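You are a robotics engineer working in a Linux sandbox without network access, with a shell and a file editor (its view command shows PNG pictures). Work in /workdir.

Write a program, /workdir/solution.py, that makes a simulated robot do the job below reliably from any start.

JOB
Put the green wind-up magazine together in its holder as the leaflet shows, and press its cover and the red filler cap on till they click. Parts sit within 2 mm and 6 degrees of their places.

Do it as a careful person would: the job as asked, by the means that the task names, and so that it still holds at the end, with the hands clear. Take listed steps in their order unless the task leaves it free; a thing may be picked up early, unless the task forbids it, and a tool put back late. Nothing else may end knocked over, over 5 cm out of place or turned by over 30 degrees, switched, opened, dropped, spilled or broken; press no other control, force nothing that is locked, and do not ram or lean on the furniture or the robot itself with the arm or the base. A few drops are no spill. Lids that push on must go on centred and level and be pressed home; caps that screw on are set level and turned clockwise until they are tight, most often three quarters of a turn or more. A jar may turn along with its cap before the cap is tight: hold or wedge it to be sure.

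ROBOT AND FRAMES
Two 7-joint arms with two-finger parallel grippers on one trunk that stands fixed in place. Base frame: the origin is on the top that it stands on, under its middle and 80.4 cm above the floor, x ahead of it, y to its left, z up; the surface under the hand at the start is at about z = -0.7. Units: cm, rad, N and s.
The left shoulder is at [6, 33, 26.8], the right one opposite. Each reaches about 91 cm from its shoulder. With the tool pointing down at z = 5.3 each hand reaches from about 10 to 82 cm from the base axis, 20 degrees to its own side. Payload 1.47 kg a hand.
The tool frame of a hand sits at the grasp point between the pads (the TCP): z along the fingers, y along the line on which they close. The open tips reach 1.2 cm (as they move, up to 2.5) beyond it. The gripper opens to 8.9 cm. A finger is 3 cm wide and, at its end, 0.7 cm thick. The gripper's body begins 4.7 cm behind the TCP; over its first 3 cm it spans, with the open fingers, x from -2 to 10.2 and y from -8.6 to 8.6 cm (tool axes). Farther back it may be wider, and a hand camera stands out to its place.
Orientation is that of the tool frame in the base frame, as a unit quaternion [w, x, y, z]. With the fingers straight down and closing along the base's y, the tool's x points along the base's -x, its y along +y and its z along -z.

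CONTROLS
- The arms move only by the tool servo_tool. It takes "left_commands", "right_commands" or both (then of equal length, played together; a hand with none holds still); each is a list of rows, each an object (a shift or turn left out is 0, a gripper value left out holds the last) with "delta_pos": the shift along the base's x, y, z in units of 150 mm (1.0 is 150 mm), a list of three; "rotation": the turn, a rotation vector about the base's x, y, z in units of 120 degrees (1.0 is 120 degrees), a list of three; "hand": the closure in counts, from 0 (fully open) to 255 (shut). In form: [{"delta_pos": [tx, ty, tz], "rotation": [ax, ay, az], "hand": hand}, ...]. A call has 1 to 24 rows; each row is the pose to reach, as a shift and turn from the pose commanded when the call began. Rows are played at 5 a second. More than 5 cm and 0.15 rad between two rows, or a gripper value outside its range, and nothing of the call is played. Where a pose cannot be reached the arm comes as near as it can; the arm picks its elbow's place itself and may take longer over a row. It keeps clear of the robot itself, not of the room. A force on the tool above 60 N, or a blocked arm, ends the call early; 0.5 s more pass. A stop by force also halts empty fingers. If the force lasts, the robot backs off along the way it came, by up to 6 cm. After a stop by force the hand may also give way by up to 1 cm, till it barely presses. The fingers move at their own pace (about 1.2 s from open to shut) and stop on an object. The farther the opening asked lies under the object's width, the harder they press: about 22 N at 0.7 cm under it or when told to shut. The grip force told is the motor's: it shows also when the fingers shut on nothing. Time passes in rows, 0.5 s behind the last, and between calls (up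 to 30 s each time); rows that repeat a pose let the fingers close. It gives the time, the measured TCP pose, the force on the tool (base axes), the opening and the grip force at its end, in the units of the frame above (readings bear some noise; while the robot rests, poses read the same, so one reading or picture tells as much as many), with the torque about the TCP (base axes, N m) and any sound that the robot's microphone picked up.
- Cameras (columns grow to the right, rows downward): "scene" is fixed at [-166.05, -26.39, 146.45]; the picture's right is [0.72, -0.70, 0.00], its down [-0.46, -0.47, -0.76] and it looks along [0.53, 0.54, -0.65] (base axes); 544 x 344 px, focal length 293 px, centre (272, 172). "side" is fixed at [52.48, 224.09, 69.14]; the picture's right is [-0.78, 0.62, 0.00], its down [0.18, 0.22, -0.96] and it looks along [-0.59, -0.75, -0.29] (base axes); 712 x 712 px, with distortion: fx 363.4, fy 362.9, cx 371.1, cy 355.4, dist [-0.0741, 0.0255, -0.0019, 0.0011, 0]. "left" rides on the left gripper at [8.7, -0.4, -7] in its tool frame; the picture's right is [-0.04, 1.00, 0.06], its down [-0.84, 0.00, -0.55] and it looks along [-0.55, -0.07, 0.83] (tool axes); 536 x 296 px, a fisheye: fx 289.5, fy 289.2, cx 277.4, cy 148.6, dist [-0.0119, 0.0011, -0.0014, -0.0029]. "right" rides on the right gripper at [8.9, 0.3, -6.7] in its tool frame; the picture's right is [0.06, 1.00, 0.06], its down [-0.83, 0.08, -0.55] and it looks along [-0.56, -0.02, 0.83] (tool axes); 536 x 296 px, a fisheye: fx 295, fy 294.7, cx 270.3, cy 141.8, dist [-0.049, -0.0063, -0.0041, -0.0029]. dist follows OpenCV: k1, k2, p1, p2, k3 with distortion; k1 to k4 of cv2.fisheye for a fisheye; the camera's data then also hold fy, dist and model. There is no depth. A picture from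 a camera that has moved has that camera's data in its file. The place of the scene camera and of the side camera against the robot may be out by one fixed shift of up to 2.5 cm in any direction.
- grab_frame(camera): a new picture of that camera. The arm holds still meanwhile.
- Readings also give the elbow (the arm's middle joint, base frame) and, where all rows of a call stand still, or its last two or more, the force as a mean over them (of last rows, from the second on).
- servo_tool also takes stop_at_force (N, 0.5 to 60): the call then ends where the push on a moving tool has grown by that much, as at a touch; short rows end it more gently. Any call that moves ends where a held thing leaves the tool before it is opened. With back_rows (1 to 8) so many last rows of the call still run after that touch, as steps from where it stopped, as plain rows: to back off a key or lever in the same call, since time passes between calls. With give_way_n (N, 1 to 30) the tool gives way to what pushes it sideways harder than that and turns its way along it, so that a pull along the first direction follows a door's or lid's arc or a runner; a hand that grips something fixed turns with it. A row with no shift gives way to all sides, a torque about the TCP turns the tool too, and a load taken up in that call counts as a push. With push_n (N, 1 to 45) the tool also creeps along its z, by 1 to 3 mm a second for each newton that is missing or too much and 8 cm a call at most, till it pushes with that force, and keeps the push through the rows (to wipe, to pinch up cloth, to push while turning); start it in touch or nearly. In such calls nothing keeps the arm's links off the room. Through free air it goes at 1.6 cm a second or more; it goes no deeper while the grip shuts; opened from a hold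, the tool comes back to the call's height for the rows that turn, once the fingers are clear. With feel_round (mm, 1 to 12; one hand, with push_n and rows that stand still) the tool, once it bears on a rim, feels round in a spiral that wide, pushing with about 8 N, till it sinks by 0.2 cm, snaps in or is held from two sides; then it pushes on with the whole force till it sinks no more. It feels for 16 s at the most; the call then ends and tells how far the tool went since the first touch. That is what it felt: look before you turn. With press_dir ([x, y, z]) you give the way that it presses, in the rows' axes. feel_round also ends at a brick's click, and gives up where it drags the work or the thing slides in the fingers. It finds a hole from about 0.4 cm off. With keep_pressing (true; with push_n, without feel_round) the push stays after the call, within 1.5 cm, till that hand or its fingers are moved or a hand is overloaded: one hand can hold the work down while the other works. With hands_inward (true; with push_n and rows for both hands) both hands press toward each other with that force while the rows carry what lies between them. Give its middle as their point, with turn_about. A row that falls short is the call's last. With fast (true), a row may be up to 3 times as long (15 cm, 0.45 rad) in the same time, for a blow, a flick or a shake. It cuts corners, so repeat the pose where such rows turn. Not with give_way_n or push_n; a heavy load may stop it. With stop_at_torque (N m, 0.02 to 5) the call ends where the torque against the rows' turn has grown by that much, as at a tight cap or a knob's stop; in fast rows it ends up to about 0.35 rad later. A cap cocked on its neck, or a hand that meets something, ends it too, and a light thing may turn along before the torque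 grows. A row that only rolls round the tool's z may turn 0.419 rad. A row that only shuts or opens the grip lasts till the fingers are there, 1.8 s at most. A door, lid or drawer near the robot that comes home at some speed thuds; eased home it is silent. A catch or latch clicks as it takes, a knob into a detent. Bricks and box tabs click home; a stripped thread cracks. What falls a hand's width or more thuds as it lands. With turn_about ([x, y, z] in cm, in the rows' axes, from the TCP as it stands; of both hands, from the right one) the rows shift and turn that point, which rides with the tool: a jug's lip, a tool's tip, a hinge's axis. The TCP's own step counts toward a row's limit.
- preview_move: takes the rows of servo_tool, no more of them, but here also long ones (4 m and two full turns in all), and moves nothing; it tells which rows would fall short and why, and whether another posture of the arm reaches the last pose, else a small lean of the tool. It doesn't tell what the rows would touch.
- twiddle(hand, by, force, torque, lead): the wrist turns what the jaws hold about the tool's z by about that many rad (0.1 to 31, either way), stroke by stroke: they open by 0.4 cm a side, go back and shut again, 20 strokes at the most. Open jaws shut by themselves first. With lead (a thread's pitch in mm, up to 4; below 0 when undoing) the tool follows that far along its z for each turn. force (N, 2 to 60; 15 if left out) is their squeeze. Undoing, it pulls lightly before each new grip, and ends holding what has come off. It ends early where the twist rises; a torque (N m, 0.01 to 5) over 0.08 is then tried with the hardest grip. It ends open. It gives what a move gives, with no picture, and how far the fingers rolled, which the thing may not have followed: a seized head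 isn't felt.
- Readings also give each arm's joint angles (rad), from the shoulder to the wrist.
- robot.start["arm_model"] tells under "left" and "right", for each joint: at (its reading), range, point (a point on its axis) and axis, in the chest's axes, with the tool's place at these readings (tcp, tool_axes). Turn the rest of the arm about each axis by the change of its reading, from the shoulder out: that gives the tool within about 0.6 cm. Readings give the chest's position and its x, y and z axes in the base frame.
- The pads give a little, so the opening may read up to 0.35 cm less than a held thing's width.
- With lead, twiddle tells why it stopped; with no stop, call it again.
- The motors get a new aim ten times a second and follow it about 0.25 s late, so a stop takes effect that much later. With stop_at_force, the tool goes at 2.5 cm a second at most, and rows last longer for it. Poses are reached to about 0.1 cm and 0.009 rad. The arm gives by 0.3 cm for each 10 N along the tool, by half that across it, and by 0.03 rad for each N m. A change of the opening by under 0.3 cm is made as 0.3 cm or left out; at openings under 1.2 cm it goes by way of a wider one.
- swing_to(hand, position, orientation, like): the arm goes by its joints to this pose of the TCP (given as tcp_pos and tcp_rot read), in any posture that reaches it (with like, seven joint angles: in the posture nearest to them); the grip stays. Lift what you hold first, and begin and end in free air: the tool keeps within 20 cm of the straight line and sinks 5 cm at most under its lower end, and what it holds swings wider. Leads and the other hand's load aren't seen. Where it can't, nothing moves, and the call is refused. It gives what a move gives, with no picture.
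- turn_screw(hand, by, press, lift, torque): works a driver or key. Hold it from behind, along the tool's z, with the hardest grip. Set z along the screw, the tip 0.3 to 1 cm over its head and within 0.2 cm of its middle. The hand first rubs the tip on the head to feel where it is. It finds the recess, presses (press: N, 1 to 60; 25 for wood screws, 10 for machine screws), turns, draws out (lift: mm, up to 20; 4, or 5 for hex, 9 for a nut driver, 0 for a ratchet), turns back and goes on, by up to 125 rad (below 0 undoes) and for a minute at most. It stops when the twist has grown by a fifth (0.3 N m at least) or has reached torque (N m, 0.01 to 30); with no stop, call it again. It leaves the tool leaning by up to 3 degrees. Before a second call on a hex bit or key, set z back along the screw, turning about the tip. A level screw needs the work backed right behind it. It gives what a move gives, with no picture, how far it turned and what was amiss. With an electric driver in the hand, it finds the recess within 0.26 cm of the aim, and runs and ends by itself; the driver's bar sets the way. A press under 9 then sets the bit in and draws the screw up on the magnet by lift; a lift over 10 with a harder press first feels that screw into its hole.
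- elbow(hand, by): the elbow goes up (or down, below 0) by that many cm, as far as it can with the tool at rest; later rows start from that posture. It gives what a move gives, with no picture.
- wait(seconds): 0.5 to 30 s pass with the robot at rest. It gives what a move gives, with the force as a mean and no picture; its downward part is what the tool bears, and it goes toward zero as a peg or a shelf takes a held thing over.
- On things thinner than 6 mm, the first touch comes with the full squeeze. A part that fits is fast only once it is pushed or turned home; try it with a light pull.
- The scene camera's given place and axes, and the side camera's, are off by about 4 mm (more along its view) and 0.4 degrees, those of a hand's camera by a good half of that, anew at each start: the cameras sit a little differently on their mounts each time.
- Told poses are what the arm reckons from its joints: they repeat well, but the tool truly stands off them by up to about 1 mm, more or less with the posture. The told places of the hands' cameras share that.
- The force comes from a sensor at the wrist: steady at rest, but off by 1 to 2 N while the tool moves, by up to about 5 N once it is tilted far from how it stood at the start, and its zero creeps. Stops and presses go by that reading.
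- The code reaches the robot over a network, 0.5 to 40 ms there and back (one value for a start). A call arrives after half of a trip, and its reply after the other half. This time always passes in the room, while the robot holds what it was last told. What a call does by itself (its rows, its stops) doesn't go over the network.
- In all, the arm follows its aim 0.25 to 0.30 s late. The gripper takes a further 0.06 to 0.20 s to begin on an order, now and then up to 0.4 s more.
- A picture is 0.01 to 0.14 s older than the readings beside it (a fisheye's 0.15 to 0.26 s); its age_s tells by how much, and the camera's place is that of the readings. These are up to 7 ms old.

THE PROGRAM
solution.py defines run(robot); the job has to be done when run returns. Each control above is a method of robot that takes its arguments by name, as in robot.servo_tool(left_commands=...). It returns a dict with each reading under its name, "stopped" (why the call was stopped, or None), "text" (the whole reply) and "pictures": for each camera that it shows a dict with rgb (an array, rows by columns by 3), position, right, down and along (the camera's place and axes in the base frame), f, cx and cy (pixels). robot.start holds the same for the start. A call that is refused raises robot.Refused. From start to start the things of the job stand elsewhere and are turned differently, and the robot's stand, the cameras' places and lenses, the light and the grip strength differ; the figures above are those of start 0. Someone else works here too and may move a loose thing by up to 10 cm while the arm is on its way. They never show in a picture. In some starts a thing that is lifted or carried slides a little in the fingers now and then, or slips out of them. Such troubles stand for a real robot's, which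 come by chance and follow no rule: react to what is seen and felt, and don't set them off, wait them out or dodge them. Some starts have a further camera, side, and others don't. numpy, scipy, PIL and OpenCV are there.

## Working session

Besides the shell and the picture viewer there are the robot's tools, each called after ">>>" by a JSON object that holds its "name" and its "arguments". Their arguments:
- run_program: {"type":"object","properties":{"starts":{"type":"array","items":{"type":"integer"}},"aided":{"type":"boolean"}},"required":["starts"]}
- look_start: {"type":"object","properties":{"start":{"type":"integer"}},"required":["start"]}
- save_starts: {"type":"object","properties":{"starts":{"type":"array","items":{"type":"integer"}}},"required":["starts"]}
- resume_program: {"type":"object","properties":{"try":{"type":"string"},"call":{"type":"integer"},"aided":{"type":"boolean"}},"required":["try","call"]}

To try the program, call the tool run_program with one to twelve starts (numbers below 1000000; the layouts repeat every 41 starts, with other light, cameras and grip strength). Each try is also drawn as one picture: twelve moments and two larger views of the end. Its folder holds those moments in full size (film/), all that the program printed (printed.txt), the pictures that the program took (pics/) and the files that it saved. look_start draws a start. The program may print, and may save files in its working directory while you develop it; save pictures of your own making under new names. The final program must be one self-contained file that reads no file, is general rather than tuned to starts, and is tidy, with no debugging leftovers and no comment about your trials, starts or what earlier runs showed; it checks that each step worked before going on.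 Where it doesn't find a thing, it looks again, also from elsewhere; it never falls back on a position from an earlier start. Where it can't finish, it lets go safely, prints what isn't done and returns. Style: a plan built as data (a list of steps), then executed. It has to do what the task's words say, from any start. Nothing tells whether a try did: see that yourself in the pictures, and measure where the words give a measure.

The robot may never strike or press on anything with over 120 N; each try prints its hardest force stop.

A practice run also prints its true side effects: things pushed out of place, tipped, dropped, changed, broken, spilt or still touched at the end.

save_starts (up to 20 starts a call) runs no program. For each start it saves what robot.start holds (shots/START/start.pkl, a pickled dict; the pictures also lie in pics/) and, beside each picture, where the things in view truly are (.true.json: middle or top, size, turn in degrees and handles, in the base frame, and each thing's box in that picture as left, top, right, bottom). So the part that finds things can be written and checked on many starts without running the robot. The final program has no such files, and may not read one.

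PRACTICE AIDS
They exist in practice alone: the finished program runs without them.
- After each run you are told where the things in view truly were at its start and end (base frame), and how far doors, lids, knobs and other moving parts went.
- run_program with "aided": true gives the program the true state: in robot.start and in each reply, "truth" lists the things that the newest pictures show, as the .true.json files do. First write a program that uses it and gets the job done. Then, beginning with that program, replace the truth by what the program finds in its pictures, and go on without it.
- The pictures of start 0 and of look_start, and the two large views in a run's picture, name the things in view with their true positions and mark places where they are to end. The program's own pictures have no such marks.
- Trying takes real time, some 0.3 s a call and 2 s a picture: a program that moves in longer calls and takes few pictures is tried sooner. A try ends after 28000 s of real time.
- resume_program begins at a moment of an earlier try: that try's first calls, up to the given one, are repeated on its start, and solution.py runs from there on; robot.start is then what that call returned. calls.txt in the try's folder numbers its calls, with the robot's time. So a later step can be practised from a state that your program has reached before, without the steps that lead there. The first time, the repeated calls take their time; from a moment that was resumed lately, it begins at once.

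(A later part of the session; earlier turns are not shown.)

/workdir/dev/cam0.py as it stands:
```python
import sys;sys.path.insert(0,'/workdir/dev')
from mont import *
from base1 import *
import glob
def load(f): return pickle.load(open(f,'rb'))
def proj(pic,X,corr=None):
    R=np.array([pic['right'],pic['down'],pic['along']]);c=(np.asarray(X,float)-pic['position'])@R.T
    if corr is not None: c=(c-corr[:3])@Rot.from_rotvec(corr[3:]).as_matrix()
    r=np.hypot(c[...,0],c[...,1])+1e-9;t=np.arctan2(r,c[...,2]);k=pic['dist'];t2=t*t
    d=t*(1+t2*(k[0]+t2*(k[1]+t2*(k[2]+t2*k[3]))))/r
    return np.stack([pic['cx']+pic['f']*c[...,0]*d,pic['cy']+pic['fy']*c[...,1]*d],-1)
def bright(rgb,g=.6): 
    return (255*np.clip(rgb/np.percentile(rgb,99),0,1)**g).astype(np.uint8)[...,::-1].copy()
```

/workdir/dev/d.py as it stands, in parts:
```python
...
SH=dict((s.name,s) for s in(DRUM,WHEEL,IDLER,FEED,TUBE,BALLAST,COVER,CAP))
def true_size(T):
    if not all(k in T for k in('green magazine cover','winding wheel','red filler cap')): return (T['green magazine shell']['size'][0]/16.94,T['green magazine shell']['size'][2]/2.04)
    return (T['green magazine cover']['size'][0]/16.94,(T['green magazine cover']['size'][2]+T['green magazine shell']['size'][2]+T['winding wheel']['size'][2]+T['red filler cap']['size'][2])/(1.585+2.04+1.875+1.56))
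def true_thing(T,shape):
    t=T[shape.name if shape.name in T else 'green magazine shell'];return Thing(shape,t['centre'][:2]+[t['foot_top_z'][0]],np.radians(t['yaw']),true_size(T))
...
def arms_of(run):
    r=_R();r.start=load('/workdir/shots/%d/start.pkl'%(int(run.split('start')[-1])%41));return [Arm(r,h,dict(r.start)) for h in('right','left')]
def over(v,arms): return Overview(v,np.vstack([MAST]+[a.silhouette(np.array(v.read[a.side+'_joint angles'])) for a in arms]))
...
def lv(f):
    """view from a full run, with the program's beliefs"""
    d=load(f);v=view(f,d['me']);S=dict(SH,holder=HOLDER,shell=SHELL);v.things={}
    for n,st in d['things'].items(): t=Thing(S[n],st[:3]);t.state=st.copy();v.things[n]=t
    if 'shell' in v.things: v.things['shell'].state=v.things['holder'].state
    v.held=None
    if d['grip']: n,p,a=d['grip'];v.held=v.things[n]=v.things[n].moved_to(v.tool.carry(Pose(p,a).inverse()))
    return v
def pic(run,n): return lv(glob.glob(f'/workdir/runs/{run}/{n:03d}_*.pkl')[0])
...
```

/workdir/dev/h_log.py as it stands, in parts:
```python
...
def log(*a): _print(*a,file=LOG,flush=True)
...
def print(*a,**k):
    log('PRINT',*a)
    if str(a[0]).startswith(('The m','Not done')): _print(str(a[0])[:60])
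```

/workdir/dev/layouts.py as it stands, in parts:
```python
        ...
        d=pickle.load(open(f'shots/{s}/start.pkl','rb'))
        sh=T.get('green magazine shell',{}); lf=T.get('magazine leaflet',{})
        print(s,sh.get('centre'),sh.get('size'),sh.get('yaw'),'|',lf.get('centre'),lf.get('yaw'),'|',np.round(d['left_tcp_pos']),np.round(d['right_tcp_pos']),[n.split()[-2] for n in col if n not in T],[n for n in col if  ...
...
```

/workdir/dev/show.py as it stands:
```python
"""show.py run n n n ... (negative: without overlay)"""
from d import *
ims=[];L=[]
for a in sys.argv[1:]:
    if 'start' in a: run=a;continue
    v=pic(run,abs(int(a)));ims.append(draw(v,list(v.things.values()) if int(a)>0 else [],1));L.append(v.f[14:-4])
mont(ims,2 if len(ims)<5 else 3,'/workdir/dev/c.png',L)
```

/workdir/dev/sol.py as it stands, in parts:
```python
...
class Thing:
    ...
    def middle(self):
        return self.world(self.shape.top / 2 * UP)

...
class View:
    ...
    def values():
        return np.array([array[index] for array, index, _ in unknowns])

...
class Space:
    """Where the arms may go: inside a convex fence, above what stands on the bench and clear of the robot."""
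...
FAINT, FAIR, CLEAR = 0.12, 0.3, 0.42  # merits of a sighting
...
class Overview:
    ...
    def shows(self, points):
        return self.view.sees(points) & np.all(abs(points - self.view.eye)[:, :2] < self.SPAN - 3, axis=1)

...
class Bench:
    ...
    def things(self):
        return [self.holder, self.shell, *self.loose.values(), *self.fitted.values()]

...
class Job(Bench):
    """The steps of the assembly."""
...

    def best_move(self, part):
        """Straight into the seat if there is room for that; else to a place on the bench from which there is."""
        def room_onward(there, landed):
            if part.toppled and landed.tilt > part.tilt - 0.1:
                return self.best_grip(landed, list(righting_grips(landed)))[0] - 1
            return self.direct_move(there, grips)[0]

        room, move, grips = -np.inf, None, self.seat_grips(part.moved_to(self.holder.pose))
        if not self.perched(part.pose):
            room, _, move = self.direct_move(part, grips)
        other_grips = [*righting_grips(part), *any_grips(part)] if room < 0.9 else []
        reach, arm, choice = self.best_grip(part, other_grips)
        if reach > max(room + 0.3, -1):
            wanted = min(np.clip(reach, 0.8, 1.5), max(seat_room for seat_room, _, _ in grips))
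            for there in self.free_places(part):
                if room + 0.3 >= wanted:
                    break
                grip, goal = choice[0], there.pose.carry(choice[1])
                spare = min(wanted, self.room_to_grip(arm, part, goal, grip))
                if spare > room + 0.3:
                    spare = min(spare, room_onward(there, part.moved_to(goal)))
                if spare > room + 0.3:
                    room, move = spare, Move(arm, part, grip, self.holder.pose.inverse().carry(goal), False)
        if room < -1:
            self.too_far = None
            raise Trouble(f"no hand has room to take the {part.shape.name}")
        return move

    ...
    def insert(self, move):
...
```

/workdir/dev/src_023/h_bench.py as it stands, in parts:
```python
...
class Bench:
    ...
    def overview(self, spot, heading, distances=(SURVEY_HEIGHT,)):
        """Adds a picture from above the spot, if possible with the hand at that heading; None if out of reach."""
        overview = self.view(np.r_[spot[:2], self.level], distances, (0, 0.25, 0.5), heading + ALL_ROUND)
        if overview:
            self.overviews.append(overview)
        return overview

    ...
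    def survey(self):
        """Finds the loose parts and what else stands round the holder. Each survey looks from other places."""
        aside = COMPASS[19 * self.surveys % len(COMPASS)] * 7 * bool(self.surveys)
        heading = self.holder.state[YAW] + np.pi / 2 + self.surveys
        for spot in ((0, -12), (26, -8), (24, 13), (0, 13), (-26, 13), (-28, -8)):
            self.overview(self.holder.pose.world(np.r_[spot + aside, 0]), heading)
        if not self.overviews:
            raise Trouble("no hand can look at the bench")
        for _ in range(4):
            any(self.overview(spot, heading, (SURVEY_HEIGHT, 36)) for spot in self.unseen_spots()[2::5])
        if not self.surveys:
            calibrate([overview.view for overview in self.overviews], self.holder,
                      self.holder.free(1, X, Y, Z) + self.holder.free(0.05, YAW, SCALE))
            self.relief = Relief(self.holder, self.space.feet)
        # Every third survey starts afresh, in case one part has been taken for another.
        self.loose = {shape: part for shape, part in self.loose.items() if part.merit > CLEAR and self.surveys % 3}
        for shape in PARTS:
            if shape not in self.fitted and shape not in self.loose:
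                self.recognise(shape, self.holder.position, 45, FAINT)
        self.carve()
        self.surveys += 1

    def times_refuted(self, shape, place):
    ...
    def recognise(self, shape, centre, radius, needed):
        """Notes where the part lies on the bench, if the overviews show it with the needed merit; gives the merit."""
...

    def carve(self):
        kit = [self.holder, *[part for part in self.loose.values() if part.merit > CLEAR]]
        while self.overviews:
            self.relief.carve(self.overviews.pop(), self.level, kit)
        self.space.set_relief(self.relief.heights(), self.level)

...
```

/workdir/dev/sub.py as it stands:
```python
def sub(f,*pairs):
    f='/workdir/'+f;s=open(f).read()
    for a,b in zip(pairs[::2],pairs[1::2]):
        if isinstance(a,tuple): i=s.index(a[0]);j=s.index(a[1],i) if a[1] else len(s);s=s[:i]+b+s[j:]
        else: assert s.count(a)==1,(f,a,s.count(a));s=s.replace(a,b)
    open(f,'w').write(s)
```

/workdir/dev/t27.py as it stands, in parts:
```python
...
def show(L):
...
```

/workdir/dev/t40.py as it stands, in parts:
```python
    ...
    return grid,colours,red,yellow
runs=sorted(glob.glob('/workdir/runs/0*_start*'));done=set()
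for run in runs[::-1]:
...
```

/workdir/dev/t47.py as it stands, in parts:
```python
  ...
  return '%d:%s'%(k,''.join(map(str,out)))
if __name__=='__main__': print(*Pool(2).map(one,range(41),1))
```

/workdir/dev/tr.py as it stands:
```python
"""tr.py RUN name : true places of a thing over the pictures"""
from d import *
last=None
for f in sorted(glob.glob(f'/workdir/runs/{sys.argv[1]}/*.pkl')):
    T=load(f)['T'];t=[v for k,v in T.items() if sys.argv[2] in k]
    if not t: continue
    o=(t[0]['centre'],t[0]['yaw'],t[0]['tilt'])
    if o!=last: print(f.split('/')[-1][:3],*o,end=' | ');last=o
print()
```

View /workdir/dev/c.png

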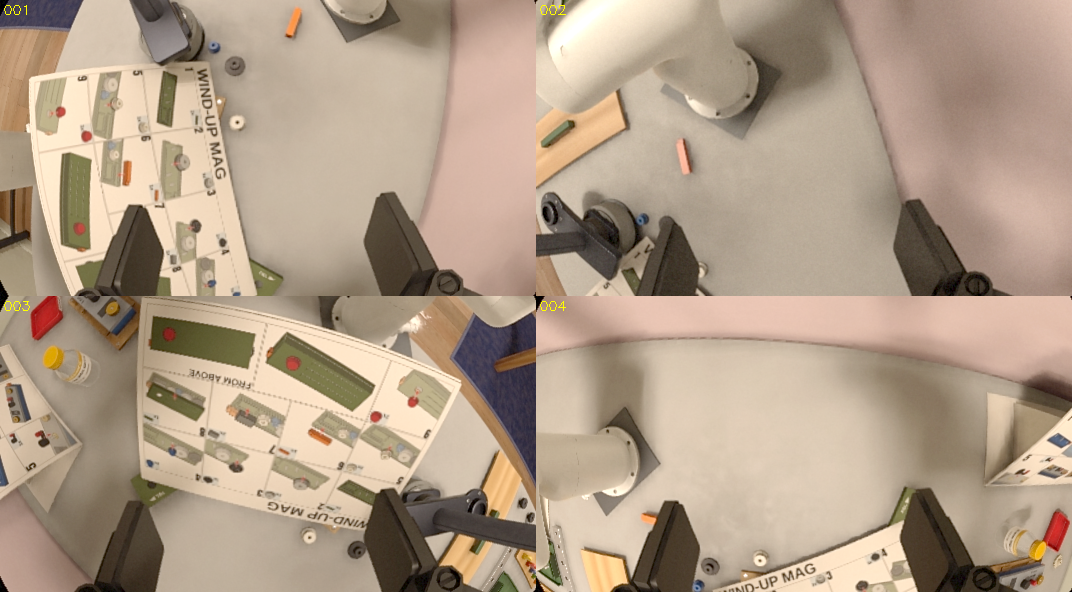

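View /workdir/runs/025_start297/film.png

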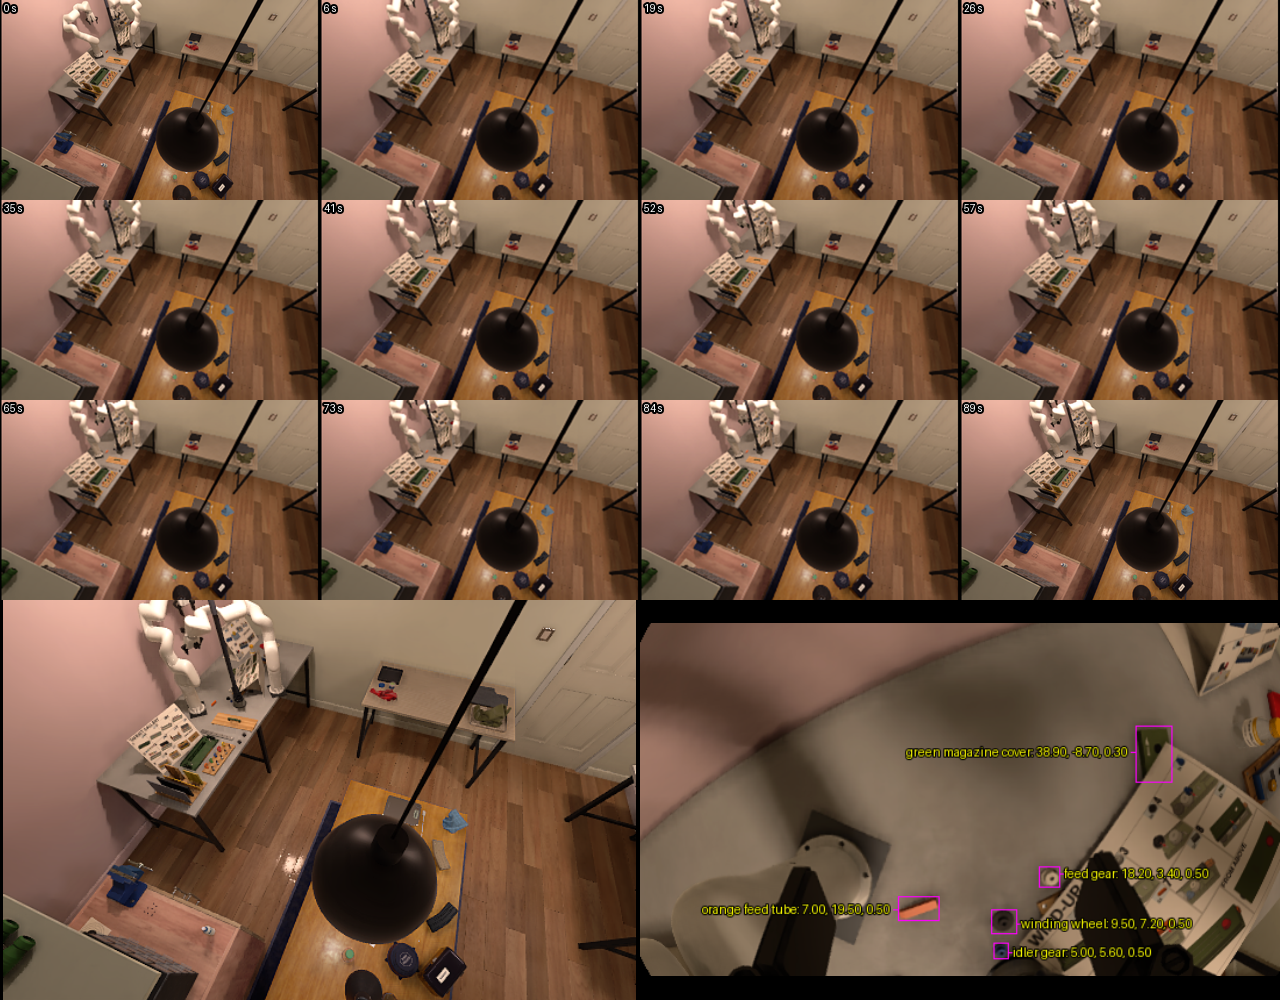

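```bash
cd /workdir/dev; python - <<'E'
from d import *
import json
seen={}
for r in sorted(glob.glob('/workdir/runs/0*_start*')):
    s=int(r.split('start')[1]);F=sorted(glob.glob(r+'/*.pkl'))
    if not F or s in seen: continue
    try: T=load(F[min(len(F)-1,8)])['T']
    except Exception: continue
    if 'magazine leaflet' in T and 'green magazine shell' in T: seen[s]=np.linalg.norm(np.subtract(T['magazine leaflet']['centre'],T['green magazine shell']['centre'])[:2]),T['magazine leaflet']['tilt']
print(len(seen),[(s,round(d),t) for s,(d,t) in seen.items() if s%41==10 or d<29])
E
cd ..; dev/dr 025_start293 "seat the ballast" "lay the" 1200; grep -E "find_part ballast" runs/025_start293/log.txt | cut -c26-70 | tr '\n' '|'; grep -B5 "could not close on" runs/025_start293/log.txt | head -13 | cut -c1-170
```

```text
93 [(65, 28, 0), (92, 36, 0), (133, 36, 0), (297, 8, 95)]

== ballast weight #326|mv left F 2.7 p-0.25 |mv left T 2.8 p0.00 |! the fingers could not close on the ballast weight.|bl 5v 0.50 d0 tilt 0 z -0.1 0.01,-0.04,0.12 yaw 0|mv right T 3.1 p0.00 |! the fingers could not close on the ballast weight.|bl 5v 0.58 d0 tilt 0 z -0.0 0.00,-0.03,0.08 yaw -1|mv right F 2.6 p0.00 |mv right T 3.2 p0.00 |! the fingers could not close on the ballast weight.|bl 5v 0.48 d0 tilt 0 z -0.1 -0.02,-0.07,0.10 yaw -0|mv left T 3.1 p0.00 |! the fingers could not close on the ballast weight.|bl 5v 0.44 d0 tilt 0 z -0.1 -0.05,-0.06,0.11 yaw 0|mv left F 2.5 p0.00 |mv left T 3.3 p0.00 |! the fingers could not close on the ballast weight.|bl 5v 0.54 d0 tilt 0 z -0.1 0.00,0.04,0.12 yaw 0|mv right T 3.2 p0.00 |! the fingers could not close on the ballast weight.|bl 5v 0.60 d0 tilt 0 z -0.0 0.05,0.01,0.04 yaw -0|mv right F 2.6 p0.00 |mv right T 3.5 p0.00 |RESULT -0.07,0.08,0.05 yaw 0|
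== cover on #669|

[0.48] true -0.05,-0.12,-0.35 yaw -4 (1.8s)|[0.52] true -0.05,-0.12,0.03 yaw -4 (0.2s)|[0.52] true -0.03,-0.09,0.03 yaw -1 (0.3s)|[0.51] true -0.03,-0.09,0.03 yaw -1 (0.2s)|[0.49] true -0.03,-0.09,0.03 yaw -1 (0.5s)|[0.64] true 0.01,-0.04,0.03 yaw 0 (0.3s)|[0.71] true 0.01,-0.04,0.03 yaw 0 (0.6s)|[0.59] true 0.01,-0.06,0.03 yaw 0 (0.3s)|[0.53] true 0.01,-0.06,0.03 yaw 0 (0.3s)|[0.54] true 0.01,-0.06,0.03 yaw 0 (0.5s)|[0.42] true -0.02,-0.07,0.03 yaw -0 (0.2s)|[0.30] true -0.17,-0.03,0.03 yaw -6 (0.5s)|[0.50] true 0.05,0.13,0.03 yaw -0 (0.3s)|[0.51] true 0.05,0.13,0.03 yaw -0 (0.3s)|[0.54] true 0.05,0.13,0.03 yaw -0 (0.6s)|[0.62] true 0.00,0.04,0.03 yaw 0 (0.3s)|[0.63] true 0.00,0.04,0.03 yaw 0 (0.6s)|[0.57] true -0.07,-0.03,0.03 yaw 0 (0.3s)|  #363 t562.1 servo l [43.32, -7.38, 4.77] F [0.0, -0.2, -0.3] w 5.58 0.0 {'stop_at_force': 6} 
  #364 t565.6 servo l [43.31, -7.38, 3.13] F [-0.2, -0.3, 0.3] w 5.58 0.4 {'stop_at_force': 3.5} {'stopped': "stopped in row 15 (left hand): the force on the tool changed
  #365 t566.8 servo l [43.33, -7.46, 3.14] F [0.0, -0.5, 0.3] w 5.58 0.4 {'stop_at_force': 3.5} {'stopped': "stopped in row 4 (left hand): the force on the tool changed b
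lower pick 0.37 xy [ 0.013 -0.111] (0.0s)
  #366 t568.2 servo l [43.32, -7.45, 3.13] F [0.0, -0.5, -0.3] w 6.15 0.1  
PRINT Trying to seat the ballast weight: the fingers could not close on the ballast weight.
--
  #405 t631.4 servo r [43.37, -7.37, 4.74] F [0.1, -0.1, 0.2] w 5.61 0.0 {'stop_at_force': 6} 
  #406 t634.9 servo r [43.44, -7.31, 3.13] F [0.4, -0.1, 0.3] w 5.61 0.1 {'stop_at_force': 3.5} {'stopped': "stopped in row 15 (right hand): the force on the tool changed
  #407 t635.9 servo r [43.47, -7.28, 3.13] F [0.2, -0.2, 0.4] w 5.61 0.3 {'stop_at_force': 3.5} {'stopped': "stopped in row 2 (right hand): the force on the tool changed 
lower pick 0.37 xy [0.109 0.071] (0.0s)
  #408 t637.4 servo r [43.48, -7.28, 3.13] F [0.2, -0.2, 0.1] w 6.19 0.1  
PRINT Trying to seat the ballast weight: the fingers could not close on the ballast weight.
```

```bash
cd /workdir; grep -E "lower pick|best_move|could not close" runs/025_start293/log.txt | sed -E 's/ \([0-9.]+s\)//; s/PRINT.*/!/; s/best_move //; s/lower pick//; s/ xy.*//; s/room.*//' | tr '\n' '|' | cut -c1-1100; echo; grep -m1 "#364 " runs/025_start293/log.txt | cut -c100-500; grep -B3 "#363 \|#405 " runs/025_start293/log.txt | grep pic; cd dev; python - <<'E'
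from d import *
import re
L=open('/workdir/runs/025_start293/log.txt').read().splitlines()
N=[int(re.search(r'pic (\d+)',[l for l in L[:i] if ' pic ' in l][-1]).group(1)) for i,l in enumerate(L) if 'could not close' in l];print(N)
v=pic('025_start293',N[0]);print(v.T['ballast weight'],v.things['holder'].state)
os.system('python show.py 025_start293 -%d -%d'%(N[0],N[2]))
E
```

```text
spring drum right seat=True | -0.08|winding wheel right seat=True | -0.00|idler gear right seat=True | -0.06|feed gear right seat=True | -0.01|orange feed tube right seat=False | -0.03|orange feed tube left seat=True | 0.02|ballast weight left seat=False | -0.00|ballast weight left seat=True | 0.37|!|ballast weight right seat=True | 0.37|!|ballast weight right seat=False | 0.02|ballast weight right seat=True | 0.35|!|ballast weight left seat=True | 0.35|!|ballast weight left seat=False | -0.00|ballast weight left seat=True | 0.35|!|ballast weight right seat=True | 0.36|!|ballast weight right seat=False | -0.02|ballast weight right seat=True | 0.01|green magazine cover right seat=True | -0.05|red filler cap right seat=False | 0.02|red filler cap right seat=True | 0.01|

stopped': "stopped in row 15 (left hand): the force on the tool changed by as much as was asked; the commanded pose now lies on the row's line, as far along as the tool got", 'stopped in row 15 (left hand)': "the force on the tool changed by as much as was asked; the commanded pose now lies on the row's line, as far along as the tool got"}
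  #362 pic 062_weight
  #404 pic 069_weight
[62, 69, 79, 86, 96, 103]
{'name': 'ballast weight', 'centre': [43.4, -7.4, 0.2], 'size': [4.1, 2.4, 2.0], 'yaw': 86.0, 'tilt': 0, 'foot_top_z': [-0.7, 1.2]} [30.19  7.46  0.2  -1.63  1.09  1.04  0.    0.  ]
```

View /workdir/dev/c.png

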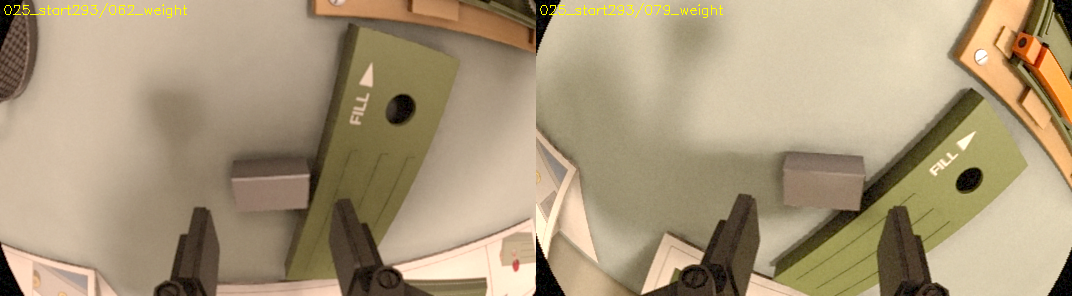

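```bash
cd /workdir; grep "find_part green" runs/025_start293/log.txt; cd dev; python tr.py 025_start293 "green magazine cover" | cut -c1-400; cd ..; dev/dr 025_start290 "seat the ballast" "lay the" 1500 | head -2;  grep -E "ballast.*(not|close)|^lower (insert|touch)|allow_for|check_seated ballast|left the tool" runs/025_start290/log.txt | sed -n '/ballast/,$p' | sed -E 's/ \([0-9.]+s\)//; s/PRINT[^:]*:/!/; s/ xy.*//; s/^  (#[0-9]+).*/\1 SLIP/; s/ballast weight//; s/lower //' | head -24 | tr '\n' '|'; sed -n '/^class Relief/,$p' src/g_find.py
```

```text
find_part green magazine cover [0.67] true 0.05,0.08,-0.35 yaw -0 (1.2s)
find_part green magazine cover [0.36] true -1.42,0.41,0.02 yaw 1 (0.2s)
find_part green magazine cover [0.53] true -0.21,0.20,0.02 yaw 1 (0.5s)
001 [45.0, 4.6, 0.1] 166.0 0 | 022 [44.6, -1.9, 0.1] 166.0 0 | 063 [44.7, -1.9, 0.1] 166.0 0 | 070 [44.8, -1.8, 0.1] 166.0 0 | 077 [44.9, -1.6, 0.1] 166.0 0 | 080 [45.0, -1.5, 0.1] 166.0 0 | 087 [45.1, -1.6, 0.1] 166.0 0 | 097 [45.1, -1.6, 0.1] 167.0 0 | 104 [45.2, -1.5, 0.1] 167.0 0 | 111 [45.4, -1.1, 0.1] 167.0 0 | 123 [22.8, 9.9, 4.5] -93.0 0 | 124 [30.2, 7.5, 2.3] -93.0 0 | 125 [30.2, 7.5, 2.2

== ballast weight #378|mv right T 2.5 p0.00 |! the is not in the fingers.|bl 5v 0.71 d0 tilt 0 z -0.0 16.07,-0.86,4.15 yaw -79|mv right T 3.4 p0.00 |! the is not in the fingers.|bl 5v 0.52 d3 tilt 90 z -0.0 -0.11,0.01,0.01 yaw 1 TILT 90|mv right F 1.8 p-0.61 RIGHTING|! the is not in the fingers.|bl 5v 0.26 d2 tilt 90 z -0.0 -1.47,1.24,0.02 yaw -0 TILT 90|mv right T 3.4 p0.00 |! the does not sit in its place.|bl 5v 0.65 d0 tilt 151 z 1.3 -0.00,0.00,-0.13 yaw 1 TILT 150|mv right F 0.2 p-0.61 RIGHTING|bl 5v 0.37 d0 tilt 0 z -0.0 -0.06,0.14,0.24 yaw -0 TILT 90|mv right T 3.4 p0.00 |! the does not sit in its place.|bl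 5v 0.62 d0 tilt 86 z 1.1 -0.05,0.07,0.03 yaw -1 TILT 90|mv left F 1.1 p-0.69 RIGHTING|! the fingers could not close on the ballast weight.|bl 5v 0.52 d1 tilt 87 z 1.2 0.03,-0.03,0.07 yaw 0 TILT 90|mv left F 2.0 p-0.60 RIGHTING|bl 5v 0.48 d0 tilt 0 z 0.0 0.09,-0.11,-0.01 yaw 0|mv left T 3.5 p0.00 |RESULT 0.10,-0.04,0.10 yaw 0|
! the  is not in the fingers.|#429 SLIP|! the  is not in the fingers.|#460 SLIP|! the  is not in the fingers.|allow_for_slide 0.70|insert 0.06|touch 0.84|support check_seated  0.30 true -0.08,0.16,-0.45 yaw 0 TILT 150|! the  does not sit in its place.|insert 0.03|touch 0.45|support check_seated  0.49 true 0.09,-0.00,-0.26 yaw 0 TILT 90|! the  does not sit in its place.|! the fingers could not close on the .|insert 0.04|touch 0.04|support check_seated  0.62 true -0.04,-0.05,0.06 yaw -0|insert -0.09|touch -0.02|touch 0.19|touch 0.07|insert 0.00|touch 0.04|class Relief:
    """What else stands round the holder: space through which the bench or the kit has been seen is empty."""

    def __init__(self, holder, feet):
        ground = np.indices((*GRID_SHAPE[:2], 1))[..., 0].transpose(1, 2, 0) + GRID_CORNER
        self.near = np.all(np.abs(holder.pose.local(ground)) < (62, 40, 50), axis=-1)
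        self.ground, self.from_foot = ground[self.near], np.abs(ground[:, :, None, :2] - feet).max(3).min(2)
        self.seen, self.empty, self.pale = np.zeros((3, *self.near.shape, TALLEST + 1), np.uint16)

    def carve(self, overview, level, kit):
        view, bare = overview.view, overview.bare.copy()
        for thing in kit:
            outline = thing.world(thing.edges(view.eye, 1.0)[:, 0])
            if view.sees(outline).any():
                outline = cv2.convexHull(view.project(outline).astype(np.int32))
                cv2.polylines(cv2.fillConvexPoly(bare, outline, 1), [outline], True, 1, 10)
        for layer in range(TALLEST + 1):
            points = self.ground + (level + layer) * UP
            visible, pixels = view.sees(points), view.project(points)
            self.seen[self.near, layer] += visible
            self.empty[self.near, layer] += visible * sample(bare, pixels, cv2.INTER_NEAREST)
            self.pale[self.near, layer] += visible & (sample(overview.chroma, pixels) < 0.3)

    def heights(self):
        """Leaves out the robot's own feet, and the ground near them that it hides from every view."""
        solid, tops = self.empty == 0, np.arange(1, TALLEST + 2)
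        standing = np.logical_and.accumulate(solid, axis=2).sum(2)
        standing[(self.from_foot < 22) & (self.seen[..., 0] == 0)] = 0
        # Of a clear bottle only the coloured cap shows, which seems to float and is narrower than the bottle.
        caps = ndimage.binary_opening(solid & (self.seen > 1) & (self.pale == 0) & (tops < 19), np.ones((2, 2, 2)))
        caps = (caps * tops).max(2)
        bottles = ndimage.grey_dilation(caps * (caps > standing + 5), 5)
        return ndimage.grey_opening(np.max([standing, caps, bottles], axis=0) * (self.from_foot > 9), 2)
```

```bash
cd /workdir && cat > /tmp/e6.py <<'E'
import sys;sys.path.insert(0,'dev')
from sub import sub
sub('src/h_bench.py',
'''    def carve(self):''','''    def keep_track(self, sought):
        """Notes it if the overviews show that someone has moved one of the other loose parts."""
        for shape, part in list(self.loose.items()):
            if shape is not sought and any(overview.shows(part.middle[None]) for overview in self.overviews):
                self.recognise(shape, part.position, 11, FAIR)
                if shape not in self.loose or np.linalg.norm(self.loose[shape].position - part.position) < 1:
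                    self.loose[shape] = part

    def carve(self):''',
'''        self.carve()
        if shape not in self.loose:
''','''        if shape in self.loose:
            self.keep_track(shape)
        self.carve()
        if shape not in self.loose:
''')
E
python /tmp/e6.py && dev/build.sh dev/h_log.py; cd dev; cat > t52.py <<'E'
"""keep_track on the first picture of each part's step; and which things ever move"""
from d import *
import re,collections
from multiprocessing import Pool
def one(r):
    r=r.split('/')[-1];out=[];A=arms_of(r);F=sorted(glob.glob(f'/workdir/runs/{r}/*.pkl'));tags=set();n=0;t0=time.process_time()
    T0,T1=load(F[min(8,len(F)-1)])['T'],load(F[-1])['T']
    out+=['MOVED '+k for k in T0 if k not in SH and 'centre' in T0[k] and np.linalg.norm(np.subtract(T0[k]['centre'],T1[k]['centre']))>.5]
    for f in F:
        tag=f.split('_')[-1][:-4]
        if tag in tags or tag in('first','over','cal','park'): continue
        tags.add(tag);v=lv(f);sought=[s for k,s in SH.items() if k.replace(' gear','').split()[-1]==tag][0];order=list(SH.values())
        j=Job.__new__(Job);j.arms=A;j.space=Space(A);j.space.heights*=0;j.holder,j.shell=v.things['holder'],v.things['shell'];j.refuted=[];j.surveys=1;j.overviews=[over(v,A)]
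        j.loose={t.shape:t for k,t in v.things.items() if k in SH and order.index(t.shape)>order.index(sought)};j.fitted={t.shape:t for k,t in v.things.items() if k in SH and order.index(t.shape)<order.index(sought)}
        if sought.name not in v.T: continue
        j.loose[sought]=true_thing(v.T,sought)
        for t in j.loose.values(): t.merit=.5
        B=dict(j.loose);j.keep_track(sought)
        for s,b in B.items():
            if s.name not in v.T: continue
            n+=1;t=true_thing(v.T,s).position;e0,e1=(np.linalg.norm((p.position-t)[:2]) for p in(b,j.loose[s]))
            if max(e0,e1)>1.3: out.append('%s:%s %.0f>%.0f%s'%(f.split('/')[-1][:3],s.name.replace(' gear','')[-5:],e0,e1,'(%.2f)'%j.loose[s].merit if j.loose[s] is not b else 'v'*int(j.overviews[0].shows(b.middle[None])[0])))
    return r[-3:],n,out,time.process_time()-t0
if __name__=='__main__':
    R=Pool(2).map(one,sorted(glob.glob('/workdir/runs/02[045]_*')));print(sum(r[1] for r in R),np.mean([r[3] for r in R]))
    for r in R:
        if r[2]: print(r[0],' | '.join(r[2]))
E
OMP_NUM_THREADS=1 OPENBLAS_NUM_THREADS=1 timeout 570 python t52.py | cut -c1-260
```

```text
1998 solution.py
1232 3.50230212175
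135 MOVED green magazine shell
136 MOVED magazine leaflet | MOVED brass thumb nut
154 019: tube 8>8 | 025: tube 8>0(0.46) | 035: tube 8>8v | 041: tube 8>8v
258 MOVED black clamp nut
293 022:cover 6>6 | 028:cover 6>6 | 034:cover 6>0(0.43) | 040:cover 6>6 | 046:cover 6>3(0.42) | 057:cover 6>0(0.54)
```

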